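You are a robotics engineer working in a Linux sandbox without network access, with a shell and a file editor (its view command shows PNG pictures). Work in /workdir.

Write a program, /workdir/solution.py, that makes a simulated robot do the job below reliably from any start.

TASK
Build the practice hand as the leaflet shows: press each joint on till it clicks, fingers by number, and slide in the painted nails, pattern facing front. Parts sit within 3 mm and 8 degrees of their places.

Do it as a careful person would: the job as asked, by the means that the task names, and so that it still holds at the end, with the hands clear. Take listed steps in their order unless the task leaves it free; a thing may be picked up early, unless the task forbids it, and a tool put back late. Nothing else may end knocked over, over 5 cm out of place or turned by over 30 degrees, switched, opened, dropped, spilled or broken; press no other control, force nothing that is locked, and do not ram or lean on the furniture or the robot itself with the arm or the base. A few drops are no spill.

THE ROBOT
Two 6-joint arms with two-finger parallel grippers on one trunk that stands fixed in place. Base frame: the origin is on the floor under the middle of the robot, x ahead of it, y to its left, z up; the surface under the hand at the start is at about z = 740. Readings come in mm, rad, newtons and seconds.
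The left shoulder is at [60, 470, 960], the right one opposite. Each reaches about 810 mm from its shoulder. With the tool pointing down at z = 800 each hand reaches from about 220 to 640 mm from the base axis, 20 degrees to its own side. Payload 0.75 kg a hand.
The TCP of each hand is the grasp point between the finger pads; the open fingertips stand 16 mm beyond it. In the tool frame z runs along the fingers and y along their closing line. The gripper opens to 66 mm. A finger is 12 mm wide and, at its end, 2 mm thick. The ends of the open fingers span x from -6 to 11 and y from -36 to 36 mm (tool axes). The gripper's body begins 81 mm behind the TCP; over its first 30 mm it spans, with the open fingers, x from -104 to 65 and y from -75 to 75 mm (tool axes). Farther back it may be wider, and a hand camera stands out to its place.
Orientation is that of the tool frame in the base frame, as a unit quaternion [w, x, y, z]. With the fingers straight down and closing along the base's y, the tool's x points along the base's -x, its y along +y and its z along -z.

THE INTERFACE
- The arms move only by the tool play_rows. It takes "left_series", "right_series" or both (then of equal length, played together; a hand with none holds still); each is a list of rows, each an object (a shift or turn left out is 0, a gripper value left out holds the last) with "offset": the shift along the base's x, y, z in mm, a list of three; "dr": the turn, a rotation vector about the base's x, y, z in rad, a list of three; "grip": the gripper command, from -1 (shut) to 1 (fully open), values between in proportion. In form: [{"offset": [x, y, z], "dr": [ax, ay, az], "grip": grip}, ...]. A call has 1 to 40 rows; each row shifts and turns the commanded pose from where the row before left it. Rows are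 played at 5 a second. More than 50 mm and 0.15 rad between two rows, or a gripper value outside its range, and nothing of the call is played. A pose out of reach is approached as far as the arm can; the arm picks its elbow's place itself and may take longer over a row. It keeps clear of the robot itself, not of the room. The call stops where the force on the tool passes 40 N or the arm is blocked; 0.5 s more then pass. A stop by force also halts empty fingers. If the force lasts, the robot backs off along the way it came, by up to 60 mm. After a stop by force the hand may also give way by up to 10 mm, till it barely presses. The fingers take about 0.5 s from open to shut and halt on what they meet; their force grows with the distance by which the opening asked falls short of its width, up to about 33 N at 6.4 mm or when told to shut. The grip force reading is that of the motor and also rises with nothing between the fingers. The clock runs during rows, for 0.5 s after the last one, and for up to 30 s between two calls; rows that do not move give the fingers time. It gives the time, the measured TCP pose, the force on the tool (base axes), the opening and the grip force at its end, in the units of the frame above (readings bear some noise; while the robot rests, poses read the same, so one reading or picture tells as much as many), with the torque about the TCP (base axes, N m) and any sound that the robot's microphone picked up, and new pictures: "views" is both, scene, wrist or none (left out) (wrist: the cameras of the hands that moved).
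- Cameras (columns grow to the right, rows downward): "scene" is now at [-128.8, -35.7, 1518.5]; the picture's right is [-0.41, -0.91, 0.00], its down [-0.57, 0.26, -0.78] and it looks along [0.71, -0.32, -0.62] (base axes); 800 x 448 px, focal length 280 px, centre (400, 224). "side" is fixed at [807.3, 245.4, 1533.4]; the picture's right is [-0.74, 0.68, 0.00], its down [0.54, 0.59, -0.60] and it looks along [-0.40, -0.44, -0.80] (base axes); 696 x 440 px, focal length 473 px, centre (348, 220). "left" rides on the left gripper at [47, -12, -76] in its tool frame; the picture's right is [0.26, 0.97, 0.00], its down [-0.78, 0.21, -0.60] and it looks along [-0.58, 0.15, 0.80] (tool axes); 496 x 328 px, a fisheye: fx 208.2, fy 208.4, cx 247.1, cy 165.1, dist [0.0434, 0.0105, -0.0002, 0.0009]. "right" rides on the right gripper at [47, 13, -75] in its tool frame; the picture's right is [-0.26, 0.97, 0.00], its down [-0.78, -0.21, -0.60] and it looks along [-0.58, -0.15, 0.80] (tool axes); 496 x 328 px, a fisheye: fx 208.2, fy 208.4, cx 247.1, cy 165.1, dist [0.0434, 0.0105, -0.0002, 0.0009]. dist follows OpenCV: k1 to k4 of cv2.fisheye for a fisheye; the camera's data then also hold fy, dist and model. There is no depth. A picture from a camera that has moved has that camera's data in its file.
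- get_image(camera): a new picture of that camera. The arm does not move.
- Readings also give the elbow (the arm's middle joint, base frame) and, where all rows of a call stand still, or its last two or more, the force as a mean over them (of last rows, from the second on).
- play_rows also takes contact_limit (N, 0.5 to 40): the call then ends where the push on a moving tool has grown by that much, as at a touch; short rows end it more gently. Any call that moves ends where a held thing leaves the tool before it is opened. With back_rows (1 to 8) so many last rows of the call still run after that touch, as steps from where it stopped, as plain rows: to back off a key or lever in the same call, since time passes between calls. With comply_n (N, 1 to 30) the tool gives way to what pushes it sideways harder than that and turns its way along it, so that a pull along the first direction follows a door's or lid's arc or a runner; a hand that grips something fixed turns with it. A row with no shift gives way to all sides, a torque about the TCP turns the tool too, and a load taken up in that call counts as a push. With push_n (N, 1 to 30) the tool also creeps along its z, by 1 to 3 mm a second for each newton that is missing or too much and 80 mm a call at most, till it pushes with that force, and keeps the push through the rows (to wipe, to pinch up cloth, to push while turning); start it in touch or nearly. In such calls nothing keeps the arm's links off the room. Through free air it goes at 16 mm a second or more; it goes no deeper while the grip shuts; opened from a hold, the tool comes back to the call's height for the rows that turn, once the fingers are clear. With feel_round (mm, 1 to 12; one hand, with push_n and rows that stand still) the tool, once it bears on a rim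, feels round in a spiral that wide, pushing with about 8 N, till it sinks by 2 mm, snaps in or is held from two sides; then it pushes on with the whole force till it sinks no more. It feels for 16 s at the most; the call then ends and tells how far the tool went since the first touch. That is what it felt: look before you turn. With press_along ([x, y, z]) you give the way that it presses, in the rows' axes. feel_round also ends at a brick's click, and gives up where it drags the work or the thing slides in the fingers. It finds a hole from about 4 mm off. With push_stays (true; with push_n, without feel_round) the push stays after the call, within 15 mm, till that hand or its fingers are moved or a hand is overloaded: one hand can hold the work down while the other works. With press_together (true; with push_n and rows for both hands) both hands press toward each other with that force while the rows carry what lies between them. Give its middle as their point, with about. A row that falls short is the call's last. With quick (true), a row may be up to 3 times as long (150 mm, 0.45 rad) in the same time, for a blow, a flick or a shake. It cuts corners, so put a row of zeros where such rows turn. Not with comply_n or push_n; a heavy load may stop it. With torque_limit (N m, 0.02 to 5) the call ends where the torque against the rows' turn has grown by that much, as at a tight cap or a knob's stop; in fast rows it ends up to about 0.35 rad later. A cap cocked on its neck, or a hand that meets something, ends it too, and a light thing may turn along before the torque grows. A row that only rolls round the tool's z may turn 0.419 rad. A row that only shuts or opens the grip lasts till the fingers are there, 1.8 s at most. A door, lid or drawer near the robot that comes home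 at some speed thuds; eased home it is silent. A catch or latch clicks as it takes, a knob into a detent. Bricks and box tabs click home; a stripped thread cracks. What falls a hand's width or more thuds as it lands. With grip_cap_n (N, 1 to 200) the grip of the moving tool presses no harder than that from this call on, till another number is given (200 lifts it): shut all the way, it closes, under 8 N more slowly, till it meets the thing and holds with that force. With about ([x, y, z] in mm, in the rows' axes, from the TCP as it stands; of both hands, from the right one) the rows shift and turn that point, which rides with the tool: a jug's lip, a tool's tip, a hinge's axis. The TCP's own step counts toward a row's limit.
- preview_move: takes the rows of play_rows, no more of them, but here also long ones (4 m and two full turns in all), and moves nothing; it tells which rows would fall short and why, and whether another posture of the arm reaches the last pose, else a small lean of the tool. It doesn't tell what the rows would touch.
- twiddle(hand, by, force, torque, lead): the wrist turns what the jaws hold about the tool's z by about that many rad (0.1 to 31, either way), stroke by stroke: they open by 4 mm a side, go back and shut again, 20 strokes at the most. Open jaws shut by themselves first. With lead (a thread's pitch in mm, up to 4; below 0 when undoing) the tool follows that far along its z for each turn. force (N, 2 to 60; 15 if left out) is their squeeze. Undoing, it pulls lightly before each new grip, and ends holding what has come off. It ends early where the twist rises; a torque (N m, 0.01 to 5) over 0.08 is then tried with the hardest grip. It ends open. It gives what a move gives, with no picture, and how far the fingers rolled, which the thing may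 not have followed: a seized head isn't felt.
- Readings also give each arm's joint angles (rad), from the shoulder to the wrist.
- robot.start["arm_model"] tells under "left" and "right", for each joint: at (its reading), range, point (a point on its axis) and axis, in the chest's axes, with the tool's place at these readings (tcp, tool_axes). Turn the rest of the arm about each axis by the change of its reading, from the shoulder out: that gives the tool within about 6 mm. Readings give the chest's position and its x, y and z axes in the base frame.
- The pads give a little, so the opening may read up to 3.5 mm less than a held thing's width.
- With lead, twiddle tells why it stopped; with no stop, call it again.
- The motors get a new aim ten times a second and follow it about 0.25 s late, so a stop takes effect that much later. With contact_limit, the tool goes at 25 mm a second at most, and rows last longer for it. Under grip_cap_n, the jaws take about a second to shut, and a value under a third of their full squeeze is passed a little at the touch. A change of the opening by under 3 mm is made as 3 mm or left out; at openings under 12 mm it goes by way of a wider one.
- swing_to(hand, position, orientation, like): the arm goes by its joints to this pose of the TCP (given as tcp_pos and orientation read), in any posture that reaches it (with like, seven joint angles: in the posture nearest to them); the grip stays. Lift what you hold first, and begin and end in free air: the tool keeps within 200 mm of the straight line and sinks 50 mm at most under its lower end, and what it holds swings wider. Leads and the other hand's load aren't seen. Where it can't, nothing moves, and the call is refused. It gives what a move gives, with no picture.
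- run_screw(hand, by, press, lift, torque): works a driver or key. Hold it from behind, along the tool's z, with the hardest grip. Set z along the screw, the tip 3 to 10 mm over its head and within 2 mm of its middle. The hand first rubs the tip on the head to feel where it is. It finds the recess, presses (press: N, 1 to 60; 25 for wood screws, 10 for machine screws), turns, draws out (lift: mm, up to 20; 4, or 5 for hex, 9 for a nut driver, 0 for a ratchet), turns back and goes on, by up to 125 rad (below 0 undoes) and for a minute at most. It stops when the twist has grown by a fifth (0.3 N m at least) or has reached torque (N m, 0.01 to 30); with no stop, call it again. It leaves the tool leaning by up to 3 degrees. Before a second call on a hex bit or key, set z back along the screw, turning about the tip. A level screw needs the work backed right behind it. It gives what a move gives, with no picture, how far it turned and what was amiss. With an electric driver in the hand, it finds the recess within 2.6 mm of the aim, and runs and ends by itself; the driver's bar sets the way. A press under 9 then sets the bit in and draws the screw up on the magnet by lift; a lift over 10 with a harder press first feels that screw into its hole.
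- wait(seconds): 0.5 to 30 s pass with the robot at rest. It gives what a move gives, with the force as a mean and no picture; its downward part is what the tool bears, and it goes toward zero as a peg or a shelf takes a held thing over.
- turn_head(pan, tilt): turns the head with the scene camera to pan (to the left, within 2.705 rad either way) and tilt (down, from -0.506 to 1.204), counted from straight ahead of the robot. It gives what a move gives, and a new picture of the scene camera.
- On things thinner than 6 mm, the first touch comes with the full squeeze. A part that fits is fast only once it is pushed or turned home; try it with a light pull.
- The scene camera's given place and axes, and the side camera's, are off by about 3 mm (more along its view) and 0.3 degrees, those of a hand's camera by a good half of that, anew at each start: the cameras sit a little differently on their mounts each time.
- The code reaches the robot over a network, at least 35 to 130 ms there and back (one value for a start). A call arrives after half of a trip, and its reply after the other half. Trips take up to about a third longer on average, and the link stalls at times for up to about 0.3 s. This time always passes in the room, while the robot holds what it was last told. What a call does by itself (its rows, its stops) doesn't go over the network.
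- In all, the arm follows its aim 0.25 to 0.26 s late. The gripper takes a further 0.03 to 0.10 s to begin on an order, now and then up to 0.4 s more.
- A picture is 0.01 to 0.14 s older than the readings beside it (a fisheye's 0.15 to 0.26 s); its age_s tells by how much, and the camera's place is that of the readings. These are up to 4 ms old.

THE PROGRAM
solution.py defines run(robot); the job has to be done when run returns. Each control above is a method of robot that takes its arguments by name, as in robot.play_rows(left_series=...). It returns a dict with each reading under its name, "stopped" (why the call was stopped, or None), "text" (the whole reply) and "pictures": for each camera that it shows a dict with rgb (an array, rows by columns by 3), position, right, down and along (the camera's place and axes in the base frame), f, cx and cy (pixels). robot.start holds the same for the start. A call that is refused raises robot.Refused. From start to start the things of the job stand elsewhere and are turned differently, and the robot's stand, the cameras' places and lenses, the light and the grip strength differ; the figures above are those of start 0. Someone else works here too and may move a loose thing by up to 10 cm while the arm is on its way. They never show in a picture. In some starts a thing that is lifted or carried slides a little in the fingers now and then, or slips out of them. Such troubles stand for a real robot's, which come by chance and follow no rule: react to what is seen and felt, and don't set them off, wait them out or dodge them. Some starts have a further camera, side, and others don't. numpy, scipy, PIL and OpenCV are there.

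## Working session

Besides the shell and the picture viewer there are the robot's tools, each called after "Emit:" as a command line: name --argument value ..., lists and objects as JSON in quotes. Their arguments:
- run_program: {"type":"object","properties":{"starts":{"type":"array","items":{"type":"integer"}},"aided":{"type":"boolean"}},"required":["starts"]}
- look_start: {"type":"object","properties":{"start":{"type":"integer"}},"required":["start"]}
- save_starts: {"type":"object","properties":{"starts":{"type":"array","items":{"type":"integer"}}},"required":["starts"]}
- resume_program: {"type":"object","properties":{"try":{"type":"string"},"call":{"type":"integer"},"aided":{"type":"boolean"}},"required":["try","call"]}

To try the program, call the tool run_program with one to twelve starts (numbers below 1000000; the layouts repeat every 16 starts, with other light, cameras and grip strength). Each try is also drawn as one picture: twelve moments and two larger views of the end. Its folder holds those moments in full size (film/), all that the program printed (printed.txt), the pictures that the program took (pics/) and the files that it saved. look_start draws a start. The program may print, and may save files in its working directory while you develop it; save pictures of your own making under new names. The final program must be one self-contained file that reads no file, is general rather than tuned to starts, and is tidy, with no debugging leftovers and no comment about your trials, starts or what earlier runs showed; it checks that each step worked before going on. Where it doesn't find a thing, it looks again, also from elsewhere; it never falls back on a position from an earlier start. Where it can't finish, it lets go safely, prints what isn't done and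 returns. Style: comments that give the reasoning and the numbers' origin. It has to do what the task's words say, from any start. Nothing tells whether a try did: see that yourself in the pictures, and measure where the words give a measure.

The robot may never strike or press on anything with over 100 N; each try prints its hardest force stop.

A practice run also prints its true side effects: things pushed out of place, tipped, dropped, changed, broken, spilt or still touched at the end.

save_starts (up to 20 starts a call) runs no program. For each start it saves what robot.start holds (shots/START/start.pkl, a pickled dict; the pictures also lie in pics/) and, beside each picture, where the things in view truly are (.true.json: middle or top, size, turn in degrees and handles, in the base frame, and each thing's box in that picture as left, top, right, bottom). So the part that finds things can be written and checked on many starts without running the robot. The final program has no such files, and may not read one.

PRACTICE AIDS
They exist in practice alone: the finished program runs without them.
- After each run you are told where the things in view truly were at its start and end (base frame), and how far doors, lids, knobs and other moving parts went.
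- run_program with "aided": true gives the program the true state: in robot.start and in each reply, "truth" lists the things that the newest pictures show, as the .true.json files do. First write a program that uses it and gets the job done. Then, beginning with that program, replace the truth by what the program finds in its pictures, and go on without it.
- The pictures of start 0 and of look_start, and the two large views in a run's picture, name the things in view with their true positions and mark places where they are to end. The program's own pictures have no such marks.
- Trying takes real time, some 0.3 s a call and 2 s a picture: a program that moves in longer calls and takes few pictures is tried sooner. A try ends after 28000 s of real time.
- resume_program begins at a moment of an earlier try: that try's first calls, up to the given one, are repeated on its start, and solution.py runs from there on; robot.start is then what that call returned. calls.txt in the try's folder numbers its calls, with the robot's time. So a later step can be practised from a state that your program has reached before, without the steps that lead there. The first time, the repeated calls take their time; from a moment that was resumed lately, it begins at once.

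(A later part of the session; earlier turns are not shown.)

```bash
cd /workdir; cat src/h_bench.py src/i_scout.py
```

```text
# ---------------------------------------------------------------- what is on the bench

def note(*things):    # DEV
    print(' ', *[t if isinstance(t, str) else np.round(np.array(t) * ([1, 1, 1, 57.3, 57.3, 57.3] if np.size(t) == 6 else 1), 1) for t in things])    # DEV


def describe(M):    # DEV
    z = M[:3, 2]    # DEV
    return 'az%d t%d%s%s' % (np.degrees(np.arctan2(z[1], z[0])), np.degrees(np.arccos(np.clip(-z[2], -1, 1))) + .5, 'H' if M[2, 0] > 0.05 else '', 's' if abs(M[2, 1]) > .1 else '')    # DEV


class Bench:
    """The arms, the kit and what else stands near it, as far as they have been seen."""

    def __init__(self, robot):
        self.robot = robot
        self.arms = [Arm(robot, hand) for hand in SIDE]
        self.board = Frame(np.eye(4), None, board_shapes())
        self.stand = Frame(np.eye(4), self.board, stand_shapes())
        self.parts = []
        self.missing = [Part('cuff'), Part('palm')] + [part for n in COLOUR for part in (
            Part('finger', n), Part('tip'), Part('nail', n))]
        self.clutter = TABLE + 110    # till it has been seen, the table is taken to be as high as the palm
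        self.cut = 0                  # how much lower it is taken to be than it looked
        self.overview = None          # the head's view in which the board was found
        self.lay_floor()

    def lay_floor(self):
        """The heights of everything but the kit."""
        places = Relief.places()
        floor = np.maximum(ground(self.board, places), np.ravel(self.clutter) - self.cut)
        floor[places[:, X] < 175] = 893             # the robot's own platform, measured
        floor[np.abs(places[:, Y]) > 590] = 1500    # the hands stay within the robot's width
        if self.overview:
            # The leaflet leans back somewhere behind the board; there is room there only round the parts.
            aside, behind, _ = apply(inv(self.board.pose), np.c_[places, floor]).T
            foot = 150.
            for x, y, _ in (apply(inv(self.board.pose), part.middle()) for part in self.parts):
                foot = np.maximum(foot, y + 24 - 0.15 * np.abs(aside - x))
            floor = np.maximum(floor, TABLE + 2.5 * (behind - foot))
        self.floor = floor.reshape(Relief.SIZE)

    def held(self, arm):
        return next((part for part in self.parts if part.parent is arm.tool), None)

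    def loose(self):
        return [part for part in self.parts if part.parent is None]

    def assembly(self):
        """The stand and what is fast on it; cuff and nails have too much play to tell its pose."""
        return [self.stand] + [part for part in self.parts
                               if self.stand in part.chain() and part.kind not in ('cuff', 'nail')]

    def landmarks(self):
        return [self.board] + self.assembly()

    def other(self, arm):
        return self.arms[arm is self.arms[0]]

    def lose(self, part):
        """The part has to be found anew."""
        part.attach(None)
        part.home, part.last_seen = None, part.middle()
        part.losses += 1
        self.parts.remove(part)
        self.missing.append(part)

    def doubt_clutter(self, part):
        """The clutter's heights err upward by up to 20 mm; near a part that they bar, they are cut down a little."""
        self.cut = np.minimum(self.cut + 5 * (norm(Relief.places() - part.middle()[:2], axis=1) < 150), 20)
        self.lay_floor()
        self.lose(part)

    def relief(self, without=(), clouds=()):
        """All that is on the bench but for some parts, and any further clouds of points."""
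        bodies = [body for body in [self.board, self.stand] + self.parts if body not in without and self.overview]
        return Relief(self.floor, [apply(body.world(), body.cloud(1.2)) for body in bodies] + list(clouds))

    def view(self, arm):
        bodies = [self.board, self.stand] + self.parts + arm.jaws + self.other(arm).jaws
        return View(arm.picture(), arm.camera, bodies, arm.tints)

    def sight(self, view, tints):
        return Sight(view, [self.board, self.stand], [jaw for arm in self.arms for jaw in arm.jaws], tints)

    def stand_may_slide(self, mm):
        """The stand is round, so pictures tell little of its turn till the palm is on."""
        return sliding(mm, mm if self.assembly()[1:] else mm / 15)

    def fit_tool(self, arm, view, stand_within):
        """The search is wide till the calibration has six postures to go by."""
        known = len(arm.sightings)
        if known:
            free = {arm.tool: spread(6, 2) if known < 6 else spread(1.5, 0.5),
                    self.stand: self.stand_may_slide(stand_within)}
            return Fit([view], self.landmarks(), free, *(((8, 5, 3, 2), 16) if known < 6 else ((6, 4, 3, 2), 0)))
        # Before its first picture the wrist may be some 4 degrees off, more than one fit can find.
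        fits = []
        for roll, spin in ((0, 0), (1, 0), (-1, 0), (0, 1), (0, -1), (1, -1), (-1, 1)):
            arm.tool.pose = arm.pose_at(arm.q + [0, 0, 0, 0.07 * roll, 0, 0.07 * spin])
            fits.append((Fit([view], self.landmarks(), {arm.tool: spread(12, 4)}, (10, 6, 4, 2), 30), arm.tool.pose))
            if fits[-1][0].share() > 0.8:
                break
        fit, arm.tool.pose = max(fits, key=lambda pair: pair[0].hits.sum())
        return fit

    def follow_stand(self, view):
        """Looks for a stand that has been moved, by up to the 10 cm that the task warns of; tells if it was found."""
        before, found = self.stand.pose, []
        for x, y in sorted(zip(*grid(*[np.arange(-100, 101, 25)] * 2)), key=lambda offset: norm(offset)):
            self.stand.pose = before @ shift(x, y)
            fit = Fit([view], self.assembly(), {self.stand: sliding(15, 10)}, (8, 5, 3, 2), 20)
            if fit.share() > FOUND and fit.hits.sum() > 40:
                found.append((fit.merit(), self.stand.pose))
                if fit.share() > 0.7:
                    break
        self.stand.pose = max(found, key=lambda pair: pair[0])[1] if found else before
        return bool(found)

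    def look(self, arm, stand_within=0.5):
        """Takes a picture and fits the tool's pose to it, and that of the stand, which may have slid."""
        view, tool, stand = self.view(arm), arm.tool.pose, self.stand.pose
        fit = self.fit_tool(arm, view, stand_within)
        # Where the stand should be in plain view, at least 40 % of its outline lie on edges.
        if len(arm.sightings) >= 6 and fit.hits[1:].sum() < 0.4 * fit.tried[1:].sum() - 15:
            arm.tool.pose, self.stand.pose = tool, stand
            note('stand?', fit.hits, fit.tried)    # DEV
            fit = self.fit_tool(arm, view, 3 if self.follow_stand(view) else stand_within)
        self.seen(arm, view, fit, tool)    # DEV
        if fit.share() > 0.5:
            arm.learn(fit.information(arm.tool))
        else:
            arm.tool.pose = tool
        return view

    def locate(self, views, part, prior, search=0, turns=(), least=FOUND):
        """Fits a part to views, also after each of some turns in its own axes; unless it is found, it stays put."""
        before, home, fits = part.pose, part.home, []

        def attempt(pose, back):
            part.home = None if fits else home
            fit = fit_guess(views, part, pose, prior(pose), search=search)
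            # The farther a guess has turned, the more clearly it has to be better; a held part seldom turns at all.
            turned = min(1, norm(untwist(inv(before) @ part.pose)[3:]) / (np.pi / 2 if home is None else 0.5))
            fits.append((fit.merit() - turned * (10 + 0.2 * fit.tried.sum()) - 2 * bool(fits), fit, part.pose, back))
            return max(fits, key=lambda entry: entry[0])[1:]

        fit, pose, back = attempt(before, None)
        hidden = fit.tried.sum() < 10 + 60 * min(fit.share(), 0.25)    # too little of it is in view to doubt it
        for some in () if hidden else turns:
            fit, pose, back = attempt(before @ some, inv(some))
        if back is not None:    # that guess may only have had more luck in finding the place
            fit, pose, _ = attempt(pose @ back, None)
        found = fit.share() >= least
        part.pose = pose    # DEV
        self.located(views, part, fits, fit, before)    # DEV
        part.pose = pose if found else before
        part.home = pose if found and home is not None and fit is not fits[0][1] else home
        return found or hidden

    def locate_resting(self, view, part, earlier=()):
        """Which way round the part is, is judged with earlier sights of it; where it is, by the view alone."""
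        if part.kind == 'nail' and not part.lying():    # seen edge on it is faint, and its slot leaves it little room
            return self.locate([view], part, lambda pose: leeway(pose, 2, 1, 0.4), 6, least=0.35)

        def prior(pose):
            if not part.round or holder_under(self.board, pose[:3, 3]) is not None:
                return leeway(pose, 2, 3 if part.round else 5, 0.4)
            pitch = np.r_[0, 0, 0, np.cross(pose[Z, :3], UP)] / rad(1.5)    # a single view tells little of it
            return leeway(pose, 2, 8 if abs(pose[Z, Z]) < 0.7 else 20, 0.4) + np.outer(pitch, pitch)

        turns = part.lookalikes() if part.round else ()
        if earlier and turns:
            for sight in earlier:
                sight.bodies = sight.fixtures + self.parts
            self.locate([view, *earlier], part, prior, 12, turns)
        found = self.locate([view], part, prior, 12, () if earlier else turns)
        part.settle(ground(self.board, part.middle()[None, :2])[0])
        return found

    def locate_load(self, views, part, doubt=False):
        """Fits how the part lies in the jaws; it may have slid along them, swung between them or been set square."""
        if self.locate(views, part, part.in_jaws, 0, part.lookalikes() if doubt and part.round else ()):
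            return True
        turns = list(turn(Y, rad([-45, -30, -15, 15, 30, 45])))
        if part.grasp['makeshift']:
            turns += list(turn(Z, rad([-45, -30, -15, 15, 30, 45])))
        pads = inv(part.pose) @ shift(PAD_MIDDLE, 0, 12 if part.grasp['makeshift'] else 8)
        swings = pads @ turns @ inv(pads)
        return self.locate(views, part, lambda pose: spread((5, 0.5, 5), (4, 10, 6), pose), 24, swings)

    def check_loose(self, sight):
        """Gives up the loose parts whose colour is missing where they should be in plain view."""
        for part in self.loose():
            if part.kind != 'nail':
                points = apply(part.world(), part.solids[0].cloud(8) * 0.6 + 0.4 * part.solids[0].middle)
                hues, _, weight = sight.sample(points)
                owner = sight.cast(unit(apply(inv(sight.frame.world()), points)), self.parts)[2]
                plain = (weight > 0.6) & (owner == self.parts.index(part)) & ~(glossed(hues) & (part.kind == 'palm'))
                if plain.mean() > 0.6 and shows(hues[plain], HUES[part.paint]).mean() < 0.15:
                    note('gone', part.name, part.middle())    # DEV
                    self.lose(part)

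    def seen(self, *a): pass    # DEV
    def located(self, *a): pass    # DEV
    def checkpoint(self, *a): pass    # DEV


# ---------------------------------------------------------------- moving about and searching

PARKED = np.array([0., -0.55, 2.1, 0., 1.4, 0.])    # folded, straight ahead of the shoulder
# Views of the board: a point of it, then azimuth, tilt and roll of the tool. They
# differ in every joint, so that they also calibrate the arms.
TOUR = {'right': ((120, -25, 0, 5, 0), (70, -15, 30, 25, 0), (250, -90, -45, -10, 0), (200, 0, 70, 20, 0),
                  (210, 105, -10, 5, 0), (150, 15, 0, 25, 0), (290, 0, -70, 10, 0), (150, -25, 0, 0, 150),
                  (10, -45, 0, 28, 0)),
        'left': ((-110, -25, 0, 8, 0), (-70, -15, 20, 25, 0), (-150, -25, -55, 10, 0), (-110, -25, 60, 25, 0),
                 (-50, 15, -10, 33, 0), (-130, -60, 0, 5, 140), (0, -15, 20, 38, 0))}
# The same for the table round the board.
OUTSKIRTS = {'right': ((40, -190, 0, -5, 0), (60, -170, 60, 10, 0), (200, -190, -30, -15, 0), (380, -100, -40, -10, 0),
                       (350, -150, 20, -10, 0), (70, 110, 20, 30, 0), (130, 130, -10, 25, 0)),
             'left': ((-40, -190, 0, -5, 0), (-60, -170, 60, 10, 0), (-200, -190, -30, -15, 0), (-300, -60, -30, -5, 0),
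                      (-70, 110, 20, 30, 0), (-170, 120, -10, 25, 0))}
# Nearly level views past the board's ends, which tell how high the things there are.
FLANKS = {'right': ((380, 110, -30, 60, 0), (380, 80, -50, 55, 0)), 'left': ((-390, 20, -30, 55, 0),)}


def aimed(arm, point, distance, azimuth, tilt, roll=0):
    """Poses of the tool in which its camera has a point in the part of the picture that is free of the jaws."""
    sight = unit(np.array([-0.3, -0.12 * SIDE[arm.hand], 0.95]))
    camera = arm.mount[:3, 3] + np.multiply.outer(distance, sight)
    return shift(*point) @ leaning(azimuth, tilt, roll) @ shift(*-camera.T)


class Scout(Bench):
    """Moves the hands through free air and finds the kit with their cameras."""

    def go(self, arm, pose, at_least=0.):
        """Goes to over a pose, as near to it as is safe without a look."""
        held = self.held(arm)
        load = apply(held.pose, held.cloud(4)) if held else np.zeros((0, 3))
        others = arm_cloud(self.other(arm))
        up, across = way_to(arm, pose, self.relief([held], [others]), load, at_least)
        # A relief knows no overhangs, and the other hand may be one.
        hand, tree = np.vstack(hand_points(round(arm.width))), KDTree(others)
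        gaps = [tree.query(apply(tool, hand), distance_upper_bound=14)[0].min()
                for tool in arm.pose_at(np.array([arm.q] + up))]
        if min(gaps) < min(gaps[0] - 2, 14):
            raise NoWay('the other hand is over the %s one' % arm.hand)
        if held or arm.width > OPEN - 5:
            arm.follow(up + across)
        else:
            arm.follow(up)
            arm.follow(across or [arm.q], opening=OPEN)

    def park(self, arm):
        """If the other hand is over this one, it has to go first; if both are caught, this one backs out."""
        for _ in range(3):
            for some in (arm, self.other(arm)):
                if np.abs(arm.q - PARKED).max() < 0.2:
                    return
                try:
                    self.go(some, some.pose_at(PARKED))
                except NoWay:
                    if some is not arm:
                        arm.glide(arm.tool.pose @ shift(z=-25))
        raise NoWay('the %s hand finds no way out' % arm.hand)

    def travel(self, arm, pose, at_least=0.):
        """The other arm first gets out of the way."""
        self.park(self.other(arm))
        self.go(arm, pose, at_least)

    def watch(self, arm, point):
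        """Brings the other hand's camera to where it sees a point at right angles to this one's.

        Each then shows the depth that the other can't; near and nearly level is best.
        """
        watcher = self.other(arm)
        azimuth, tilt, distance = grid(np.arange(-90, 91, 15), (10, 22, 35, 48, 60, 72), (140, 160, 185, 220, 260, 300))
        tools = aimed(watcher, point, distance, azimuth, tilt)
        sights = unit(point - apply_each(tools, watcher.mount[:3, 3]))
        costs = (np.where(spare(watcher.joints_for(tools)) > 0, distance / 60, np.inf) + 2 * np.abs(sights[:, Z] + 0.1)
                 + 4 * (sights @ unit(point - arm.camera.world()[:3, 3])) ** 2)
        swings = shift(*point) @ turn(Z, rad([-18, -9, 0, 9, 18])) @ shift(*-point)    # as the part is turned into line
        relief = self.relief(clouds=[apply(swing, arm_cloud(arm)) for swing in swings])
        for k in np.argsort(costs)[:np.isfinite(costs).sum()]:
            if relief.gaps(tools[k:k + 1], np.vstack(hand_points(OPEN)), [22])[0, 0] > 14:
                note('watch', describe(tools[k]), distance[k])    # DEV
                return self.go(watcher, tools[k])
        raise Trouble('there is no place to watch from')

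    def sight_of(self, arm, point, azimuth, tilt, roll=0, distance=230):
        """Looks at a point from about the given side, counted from the shoulder's; None if the hand can't."""
        side, ahead = SIDE[arm.hand], np.degrees(np.arctan2(*(point - shoulder(arm.hand))[1::-1]))
        aside, steeper, farther = grid(np.arange(-30, 31, 15), np.arange(-20, 41, 5), (0, -30, 40))
        tools = aimed(arm, point, distance + farther, ahead + side * azimuth + aside, tilt + steeper, side * roll)
        costs = np.abs(aside) / 15 + np.abs(steeper) / 7 + np.abs(farther) / 25
        clear = self.relief().gaps(tools, np.vstack(hand_points(OPEN, True)), [13])[0] > 15
        costs[~clear | (spare(arm.joints_for(tools)) < 0.1)] = np.inf
        for k in np.argsort(costs)[:min(3, np.isfinite(costs).sum())]:
            try:
                self.travel(arm, tools[k])
            except NoWay:
                continue
            return self.sight(self.look(arm, 2), arm.tints)

    def tour(self, stops):
        """Sights from those stops that the hands can get to."""
        return list(filter(None, [self.sight_of(arm, apply(self.board.pose, (x, y, 0)), *angles)
                                  for arm in self.arms for x, y, *angles in stops[arm.hand]]))

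    def circle(self, point):
        """Sights of the table round a point from four sides."""
        point = np.r_[point[:2], TABLE + 15]
        arms = sorted(self.arms, key=lambda arm: norm(point - shoulder(arm.hand)))
        second = arms[1] if norm(point - shoulder(arms[1].hand)) < 720 else arms[0]
        return list(filter(None, [self.sight_of(arm, point, *angles) for arm, angles in (
            (arms[0], (-50, 5)), (arms[0], (0, 25)), (arms[0], (60, 15)), (second, (15, 5)))]))

    def face(self):
        """Sights of the hand on the stand from the front, one by each camera."""
        point = apply(self.stand.world(), (-15, 0, 170))
        return list(filter(None, [self.sight_of(arm, point, -35, 45, 0, 190) for arm in self.arms]))

    def examine(self, nail):
        """Tells which way round a fallen nail lies.

        Its pattern shows through, so only the curve of its ends tells its front; that takes close, slanting looks.
        """
        arm = min(self.arms, key=lambda arm: norm(nail.middle() - shoulder(arm.hand)))
        sights = [self.sight_of(arm, nail.middle(), azimuth, 28, 0, 140) for azimuth in (-70, -20, 30, 80)]
        sights, guess, fits = [sight for sight in sights if sight], nail.pose, []
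        for sight in sights:
            sight.bodies = sight.fixtures + self.parts
        for some in [np.eye(4)] + nail.lookalikes():
            fit = fit_guess(sights, nail, guess @ some, leeway(guess @ some, 3, 8, 2))
            if fit.share() > FOUND:
                fits.append((np.minimum(np.square(fit.misses), 1).mean(), nail.pose))
        note('examine', len(sights), *['%.2f' % fit[0] ** .5 for fit in fits])    # DEV
        nail.pose = min(fits, key=lambda pair: pair[0])[1] if fits else guess
        nail.settle()

    def find_missing(self, sights):
        """Large parts first, as they may hide the others."""
        for sight in sights:
            self.check_loose(sight)
        for names in [('cuff',), ('palm',), ('finger', 'tip')] + [('nail %d' % n,) for n in COLOUR]:
            wanted = [part for part in self.missing if part.name.startswith(names)]
            if wanted and sights:
                method = {'palm': PalmSearch, 'nail': NailSearch}.get(wanted[0].kind, Search)
                for part in method(sights, self.board, self.stand, self.parts, wanted[0].paint).find(wanted):
                    note('found', part.name, part.middle(), 'lying' * int(part.lying()))    # DEV
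                    self.missing.remove(part)
                    self.parts.append(part)
                    if part.last_seen is not None and norm(part.middle() - part.last_seen) > 15:
                        part.shunned = []
                    if part.kind == 'nail' and part.lying():
                        self.examine(part)
        self.lay_floor()

    def doubt_names(self):
        """A missing finger or tip may have been taken for another; so the lying ones are told apart anew."""
        if any(part.round for part in self.missing):
            for part in self.loose():
                if part.round and part.lying():
                    self.lose(part)

    def search(self):
        """Looks for the missing parts where they were last seen, then all over the board, then round it."""
        if any(part.round and part.losses % 3 == 2 for part in self.missing):    # it keeps going missing
            self.doubt_names()
        sights = self.face() if any(part.kind == 'nail' for part in self.missing) else []
        for place in [part.last_seen for part in self.missing if part.last_seen is not None]:
            sights += self.circle(place)
        self.find_missing(sights)
        for stops in (TOUR, OUTSKIRTS):
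            if self.missing:
                sights += self.tour(stops)
                self.doubt_names()
                self.find_missing(sights)
        for part in self.missing:
            part.last_seen = None

    def overlook(self):
        """Finds the board with the head's camera, once the hands are out of its way."""
        for arm in self.arms:
            self.park(arm)
        for pan, tilt in ((-0.1, 0.75), (-0.4, 0.65), (0.2, 0.85)):
            picture = self.robot.turn_head(pan=pan, tilt=tilt)['pictures']['scene']
            view = View(picture, Frame(camera_pose(picture)), [self.board, self.stand])
            if find_board(view, self.board, self.stand):
                self.overview = view
                return self.lay_floor()
        raise Trouble('the board was not found')

    def survey(self):
        """Finds the kit and the clutter with the cameras of the hands."""
        if not self.overview:
            self.overlook()
        sights = self.tour(TOUR)
        if min(len(arm.sightings) for arm in self.arms) < 4:
            raise Trouble("the hands' cameras don't make out the board")
        for sight in sights:    # the first pictures gain from what later ones showed of the stand
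            Fit([sight], [self.board, self.stand], {sight.frame: spread(1.5, 0.5)}, (4, 3, 2))
        slots = dict(zip(nails_in_rack(sights, self.board), RACK_SLOTS))
        for nail in [part for part in self.missing if part.kind == 'nail']:
            nail.pose = self.board.pose @ shift(*slots[nail.number])
            self.missing.remove(nail)
            self.parts.append(nail)
        self.find_missing(sights)
        if self.missing:
            sights += self.tour(OUTSKIRTS)
            self.doubt_names()
            self.find_missing(sights)
        sights.append(self.sight(self.overview, []))
        for stops in (None, FLANKS):    # the hands only go low once they know where they may
            sights += self.tour(stops) if stops else []
            self.clutter = clutter(sights, self.board, self.parts)
            self.lay_floor()
```

```bash
cd /workdir; cat src/j_hands.py
```

```text
# ---------------------------------------------------------------- taking and putting down

LOOKING_HEIGHT = 35.    # over a grasp: the jaws are still clear of the part, and the camera has it in view
# Places on the bare table between the robot and the board where a part may be put down, best first.
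SPOTS = [(x, y) for y in (-60, 25, -145, 110, -230, 195, -315, 280) for x in (390, 335)]


class Joint:
    """A part's place in the hand: its seat on an earlier part, and how high over it it starts to slide on."""

    def __init__(self, kind, number, onto, seat, entry, final=True):
        self.kind, self.number, self.onto, self.seat, self.entry = kind, number, onto, seat, entry
        self.final = final    # rather than a place to stand a nail in meanwhile
        self.name = kind + (' %d' % number if number else '')
        self.snaps = kind not in ('cuff', 'nail')
        self.part = None    # once it is on
        self.misses = 0     # how often a part hasn't gone on though it looked in line

    def base(self):
        return self.onto.part if isinstance(self.onto, Joint) else self.onto

    def world(self):
        return (self.base() or self.onto).world() @ self.seat

    def takes(self, part):
        return part.kind == self.kind and part.number in (0, self.number)


class Hands(Scout):
    """What the hands do with one part."""

    def holder(self, part):
        return next((arm for arm in self.arms if part.parent is arm.tool), None)

    def look_for(self, part, arm, earlier=()):
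        """Makes sure that nothing near the hand has been moved; fits the part, if one is given, to the picture."""
        view, count = self.look(arm), len(self.parts)
        sight = self.sight(view, arm.tints)
        self.check_loose(sight)
        if part in self.parts and not self.locate_resting(view, part, earlier):
            self.lose(part)
        if len(self.parts) < count:
            raise Trouble('the %s is not where it was' % self.missing[-1].name)
        return sight

    def reach_for(self, part, arm, grasp, relief, sights):
        """Brings the open jaws round a part, unless a close look shows that it lies otherwise than was planned for."""
        planned, opening = part.world() @ grasp['pose'][0], grasp['opening'][0]

        def cost(tool):
            return holding_cost(arm, tool[None] @ inv(grasp['pose']), grasp, relief)[0, 0]

        def revised():
            before = part.world()
            sights.append(self.look_for(part, arm, sights))
            roll = untwist(inv(before) @ part.world())[5]
            if part.round and part.lying() and (abs(roll) < 0.45 or grasp['makeshift']):    # the jaws stay level
                grasp['pose'] = turn(Z, -roll) @ grasp['pose']
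            tool = part.world() @ grasp['pose'][0]
            if cost(tool) < cost(planned) + 2.5 and norm(step_between(planned, tool)[3:]) < 0.5:
                return tool
            note('replan', cost(planned), cost(tool), step_between(planned, tool))    # DEV

        goal, off = planned, step_between(arm.tool.pose, shift(z=LOOKING_HEIGHT) @ planned)
        # If the part has just been seen from here, another look would only add noise.
        just_seen = sights and norm(off[:3]) < 25 and norm(off[3:]) < 0.3
        if not just_seen:
            self.travel(arm, planned, LOOKING_HEIGHT)
            if arm.at((0, 0, 0))[Z] > planned[Z, 3] + LOOKING_HEIGHT + 25:
                self.look_for(None, arm)
                arm.glide(shift(z=LOOKING_HEIGHT + 10) @ planned, opening=opening)
            goal = revised()
        tight = goal is not None and cost(goal) >= 1    # then the jaws come down in small steps, after one more look
        if tight:
            arm.glide(shift(z=LOOKING_HEIGHT - 5) @ goal, opening=opening)
            goal = goal if just_seen else revised()
        if goal is None:
            return False
        pads = (PAD_MIDDLE, 0, 10)
        place = apply(goal, pads) + 3.5 * UP * grasp['pinch']    # under a fallen nail the ground is found by touch
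        if tight:
            arm.lower(pads, place, 1.5)
        else:
            arm.glide(shift(z=14) @ goal, opening=opening)
            arm.lower(pads, place, 1.5, (0.45, 0.6, 1))
        note('reached', step_between(goal, arm.tool.pose), arm.force)    # DEV
        if arm.at(pads)[Z] > place[Z] + 5:
            raise Trouble('the jaws were held up over the %s' % part.name)
        return True

    def pick(self, part, plan):
        """Takes a part and lifts it; the jaws' opening and a picture tell that it is held, and how."""
        sights = []
        for _ in range(4):
            cost, arm, grasp = plan.first_grasp()
            if not np.isfinite(cost):
                self.doubt_clutter(part)
                raise Trouble('no grasp reaches the %s' % part.name)
            note(part.name, part.middle(), arm.hand, cost, describe(part.world() @ grasp['pose'][0]), grasp['pose'][0][:3, 3], 'makeshift' * int(grasp['makeshift'][0] > 0))    # DEV
            part.shunned.append(grasp['pose'][0])    # should it fail, the next try is another
            if self.reach_for(part, arm, grasp, plan.relief, sights):
                break
            part.shunned.pop()
        else:
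            raise Trouble('the %s looks different from every side' % part.name)
        if grasp['pinch']:
            arm.touch_down((PAD_MIDDLE, 0, 16))
        arm.grip(0, 5 if grasp['pinch'] else FULL_SQUEEZE)    # squeezed hard by its edges, a nail springs out
        note('gripped', arm.width, arm.force)    # DEV
        if not grips(arm, grasp):
            arm.grip(grasp['opening'][0])
            self.lose(part)
            raise Trouble('the jaws missed the %s' % part.name)
        part.attach(arm.tool)
        part.grasp, part.troubles = grasp, 0
        # The jaws bring the part to their middle and set it square to their pads.
        off = untwist(part.pose @ grasp['pose'][0]) * [1, 0, 1, 0, 1, 0]
        part.pose = part.home = twist(off) @ inv(grasp['pose'][0])
        arm.glide(shift(z=22) @ arm.tool.pose)
        self.locate_load([self.look(arm)], part, True)
        note('in hand', untwist(part.pose @ part.grasp['pose'][0]))    # DEV
        part.revise_grasp()

    def put_down(self, part, arm, place):
        """Sets a part down on the table, after a look at how it lies in the jaws by now."""
        self.travel(arm, place @ inv(part.pose), 20)
        self.locate_load([self.look(arm)], part)
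        goal = place @ inv(part.pose)
        arm.glide(shift(z=12) @ goal)
        arm.lower((0, 0, 0), goal[:3, 3] - UP, 5, (0.6, 1))
        note('put', step_between(place, part.world()), arm.force, 'at', apply(place, (0, 0, part.trunk / 2)), describe(goal), 'lying' * int(abs(place[2, 2]) < .7))    # DEV
        self.release(part, arm, place)

    def let_go(self, part, arm):
        """Lays a part on the bare table as it comes, the jaws pointing down; it has to be found anew."""
        tools = shift(*np.transpose(SPOTS), TABLE) @ leaning(0, 0)
        tools = tools[(self.relief([part]).gaps(tools, -UP[None], [50])[0] > 0) & (spare(arm.joints_for(tools)) > 0)]
        reach = max(16, apply(part.pose, part.cloud(4))[:, Z].max())    # the jaws end 16 mm beyond the TCP
        for tool in tools[:4]:
            with contextlib.suppress(NoWay):
                self.put_down(part, arm, shift(z=reach + 3) @ tool @ part.pose)
                return self.lose(part)
        raise Trouble('there is no place for the %s' % part.name)

    def release(self, part, arm, pose, onto=None):
        """The jaws open only as far as they have to, and leave straight up."""
        part.parent, part.pose, part.home, part.shunned = onto, pose, pose if onto else None, []
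        arm.grip(arm.width + JAW_ROOM + 3)
        arm.glide(shift(z=25) @ arm.tool.pose)

    def confirm(self, joint, views):
        """Whether a part is still on its joint. A nail that has left it or ridden up has to be put in anew."""
        part = joint.part
        if part.kind != 'nail':    # its click was heard, and its neighbours hide much of it
            fit = fit_guess(views, part, part.pose, PLAY)
            return fit.hits.sum() > 0.35 * fit.tried.sum() - 10
        fit = fit_guess(views, part, part.pose, spread((0.7, 0.7, 4), (3, 3, 2)))
        seen = sum(fit.matched) > FOUND * len(fit.matched) - 2    # most of the grey nail's edges are faint
        off = untwist(inv(joint.seat) @ part.pose)
        note('confirm', part.name, seen, off, '%d/%d' % (sum(fit.matched), len(fit.matched)))    # DEV
        if not seen or norm(off[:3]) > 2.6 or norm(off[3:]) > rad(7):    # a little within the task's 3 mm and 8 degrees
            joint.part = part.home = None
            part.attach(None) if seen else self.lose(part)
        return joint.part is not None


# ---------------------------------------------------------------- fitting a part

# Push fits take 5 to 45 N, so the push grows in steps; the robot itself stops where its reading passes 40 N.
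PUSHES = (6, 12, 18, 24, 29, 33, 37, 41, 48)
# The tips look alike, but each has its catch at the height of its own finger: a shorter finger holds
# it up early, and on a longer one it never clicks. On its own, a push of 4 N stops it this high over its seat.
TIP_CATCH = 6.
# 24 N bring a part at least so far down its peg if it is in line; more would cock one that is not.
IN_LINE = {'finger': 3., 'tip': 5.3}
PLAY = spread(0.3, (1, 1, 3.5))    # of a part on its peg
# What is tried after each miss, by the x, y (mm) and turn (degrees) that are hardest to see. A peg
# draws a part in from 2 mm and 5 degrees off.
ROUND_TRIES = ((0, 0, 0), (0, 0, 0), (0, 0, 7), (0, 0, -7), (0, 0, 0), (0, 0, 14), (0, 0, -14))
FLAT_TRIES = ((0, 0, 0), (0, 0, 0), (1.3, 0, 0), (-1.3, 0, 0), (0, 1.2, 0), (0, -1.2, 0))


class Fitting:
    """Puts the part that an arm holds onto its joint, while the other hand watches."""

    def __init__(self, hands, part, arm, joint):
        self.hands, self.part, self.arm, self.joint = hands, part, arm, joint
        # The height over the seat down to which nothing can touch.
        self.free = joint.entry
        if part.kind == 'tip':
            self.free = max(self.free, max(FINGER_LENGTH.values()) - FINGER_LENGTH[joint.number] + TIP_CATCH + 2)

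    def clicked(self):
        return any(arm.clicked for arm in self.hands.arms)

    def foot(self):
        """The part's foot in the axes of the tool."""
        return self.part.pose[:3, 3]

    def place(self):
        """The part's foot in the axes of its seat."""
        return apply(inv(self.joint.world()), self.arm.at(self.foot()))

    def over(self, height):
        """The part's pose so high over its seat; a nail keeps in front of its bed till it is past the tip's crown."""
        tries = ROUND_TRIES if self.part.round else FLAT_TRIES
        x, y, spin = tries[self.joint.misses % len(tries)]
        y -= 1.5 * (self.part.kind == 'nail' and height > self.joint.entry + 4)
        return self.joint.world() @ shift(x, y, height) @ turn(Z, rad(spin))

    def miss(self, height):
        return step_between(self.part.world(), self.over(height))

    def pads(self):
        """The point of the part's axis that lies between the pads, in the axes of the tool."""
        return apply(self.part.pose, (0, 0, apply(inv(self.part.pose), (PAD_MIDDLE, 0, 8))[Z]))

    def look(self, doubt=False):
        """Fits the held part and all that is built to the pictures of both hands."""
        hands, part, arm, watcher = self.hands, self.part, self.arm, self.hands.other(self.arm)
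        views = [hands.look(watcher, 2), hands.view(arm)]
        free = {arm.tool: spread(1, 0.3), watcher.tool: spread(0.7, 0.25), hands.stand: hands.stand_may_slide(0.5),
                **dict.fromkeys(hands.assembly()[1:], PLAY)}
        before = arm.tool.pose    # DEV
        Fit(views, hands.landmarks(), free, (6, 4, 3))
        if not hands.locate_load(views, part, doubt):
            raise Trouble('the %s is not in the jaws as it was' % part.name)
        Fit(views, hands.landmarks() + [part], {**free, part: part.in_jaws(part.pose)}, (3, 2))
        arm.believe()
        part.revise_grasp()
        hands.seen(arm, views, Fit(views, hands.landmarks() + [part], {}, (2,)), before)    # DEV

    def hover(self, doubt):
        """Holds the part upright and turned the right way, well clear of the joint."""
        height = self.free + 16
        for attempt in range(4):
            if attempt or not doubt:
                self.arm.glide(self.over(height) @ inv(self.part.pose))
            self.look(doubt and not attempt)
            miss = self.miss(height)
            note('miss', miss)    # DEV
            if norm(miss[:2]) > 15 or norm(miss[3:]) > rad(25):
                raise Trouble('the %s lies askew in the jaws' % self.part.name)
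            if norm(miss[:3]) < 6 and norm(miss[3:]) < rad(2 + attempt / 2):
                break

    def sink(self, height, step):
        """Lets the part down the joint's axis, mending its sideways miss; tells if it got so low.

        It gives up once the aim has gained 9 mm on the tool, which is a push of 4 to 5 N.
        """
        owed = 0
        while self.place()[Z] > height + 1 and owed < 9 and not self.clicked():
            was = self.place()[Z]
            if not owed and was > self.joint.entry:
                self.arm.brace()
            down = np.clip(was - height, 2, step)
            self.arm.nudge(self.over(was - down)[:3, 3] - self.arm.at(self.foot()), self.foot())
            owed = max(0, owed + down - (was - self.place()[Z]))
            note('to', was - down, self.place(), self.arm.force, 'owed', owed)    # DEV
        return owed < 9

    def engage(self):
        """Brings the part down till it begins to slide on; tells if it did, rather than being another finger's tip."""
        part, arm, entry = self.part, self.arm, self.joint.entry
        self.hands.travel(arm, self.over(self.free + 16) @ inv(part.pose))
        self.hands.look(arm, 2)
        arm.glide(self.over(self.free + 16) @ inv(part.pose))
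        self.hands.watch(arm, self.over(entry + 6)[:3, 3])
        for attempt in range(5):
            self.hover(not attempt)
            arm.lower(self.foot(), self.over(self.free + 5.5)[:3, 3], 1.2)
            arm.brace()
            if self.sink(entry + 5.5, 3):
                self.look()
                miss = self.miss(entry + 5.5)
                note('check', miss)    # DEV
                if norm(miss[:2]) > 3.5 or norm(miss[3:]) > rad(4.5):
                    continue
                # The chamfers draw it in from 2 mm off; the rest is mended on the way.
                if self.sink(entry + 1.5, 2) and self.sink(entry - 2.5, 2):
                    return True
            if self.clicked():
                return True
            self.look()
            aside, height = norm(self.place()[:2]), self.place()[Z]
            note('held up', self.place(), self.miss(height))    # DEV
            # A tip meets its catch soon after the peg's top; if it looks in line there, only a push can tell.
            if height < entry - (0.4 if part.kind == 'tip' and aside < 1 else 1.5):
                return True
            arm.ease(self.pads())
            # A tip that is out of line gets a millimetre past the peg's top; one that stays higher is at its catch.
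            if part.kind == 'tip' and (height > entry + 1.5 or attempt and height > entry - 0.3 and aside < 1.5):
                length = FINGER_LENGTH[self.joint.number] + height - TIP_CATCH
                part.made_for = min(FINGER_LENGTH, key=lambda n: abs(FINGER_LENGTH[n] - length))
                if part.made_for != self.joint.number:
                    break
            self.joint.misses += 1
        arm.glide(shift(z=15) @ arm.tool.pose)
        if part.kind != 'tip':
            raise Trouble('the %s does not line up' % part.name)
        return False

    def push(self, forces):
        """Pushes harder and harder till the part clicks or, if it has no catch, is down; then once more to seat it."""
        arm, snaps = self.arm, self.joint.snaps
        # The push has to point into the stand's foot, or the stand tips over its rim; 28 mm is half its radius.
        middle = self.hands.stand.world()[:3, 3]
        outward = (arm.at(self.pads()) - middle) * [1, 1, 0]
        way = unit(middle + outward * min(1, 28 / (norm(outward) + 1e-9)) - arm.at(self.pads())) if snaps else -UP
        start = arm.at(self.foot())
        try:
            for force in forces:
                strayed = (arm.at(self.foot()) - start) * [1, 1, 0]
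                jammed = force > 24 and self.place()[Z] > IN_LINE.get(self.part.kind, np.inf)
                if self.clicked() or jammed or not snaps and self.place()[Z] < 2 or norm(strayed) > 8:
                    break
                arm.bear(self.pads(), force * way - snaps * strayed)    # 1 N a mm against tipping and sliding
                note('bear', force, self.place(), arm.force, self.miss(0)[3:] * 57.3)    # DEV
            for _ in range(3):
                was = self.place()[Z]
                if was > 1 or not snaps:
                    arm.bear(self.pads(), (14 if snaps else 3) * way)
                    note('seat', self.place(), arm.force)    # DEV
                if was - self.place()[Z] < 1 or self.place()[Z] < -4:
                    break
            arm.ease(self.pads())
        except Stopped:
            pass    # at its force limit the robot backs off by itself

    def press(self):
        """Slides the part the rest of the way and presses it home; tells if it is on."""
        snaps, nail = self.joint.snaps, self.part.kind == 'nail'
        for attempt in range(2 if snaps else 4):
            if attempt:    # once more, set straight
                self.look()
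                note('again', self.miss(0))    # DEV
                self.arm.glide(self.over(max(self.place()[Z], 1) + 1) @ inv(self.part.pose))
                self.arm.brace()
            self.sink(0, 4 if nail else 7)
            # One swift push gets a little further before the robot stops it.
            self.push(((12, 24, 52) if attempt else PUSHES) if snaps else (3, 5, 7) if nail else (3, 6, 9))
            if self.place()[Z] < -4 and not snaps:
                raise Trouble('the %s has gone past its seat' % self.part.name)
            if self.clicked() if snaps else self.place()[Z] < 2.5:
                return True
        self.joint.misses += 1
        return False

    def carry_out(self):
        """Tells if the part is on, rather than being another finger's tip."""
        part, joint = self.part, self.joint
        for arm in self.hands.arms:
            arm.clicked = False
        part.grasp['pressing'] += 2    # should this fail time and again, another grasp comes out cheaper
        if not self.engage():
            part.refused.append(joint.number)
            joint.misses = 0
            note('REFUSED', part.made_for)    # DEV
            return False
        if not self.press():
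            raise Trouble('the %s did not go home' % part.name)
        note('on', joint.name, untwist(inv(joint.world()) @ part.world()), 'click' * self.clicked(), 'meanwhile' * (not joint.final))    # DEV
        if joint.final:
            joint.part = part
            self.hands.release(part, self.arm, joint.seat, joint.base())
        else:
            self.hands.release(part, self.arm, joint.world())
        view = self.hands.look(self.hands.other(self.arm), 3)
        if joint.final and part.kind == 'nail':    # it has no catch, and the jaws may have lifted it
            if not self.hands.confirm(joint, [view, self.hands.look(self.arm)]):
                raise Trouble('the %s has not stayed in' % part.name)
        return True
```

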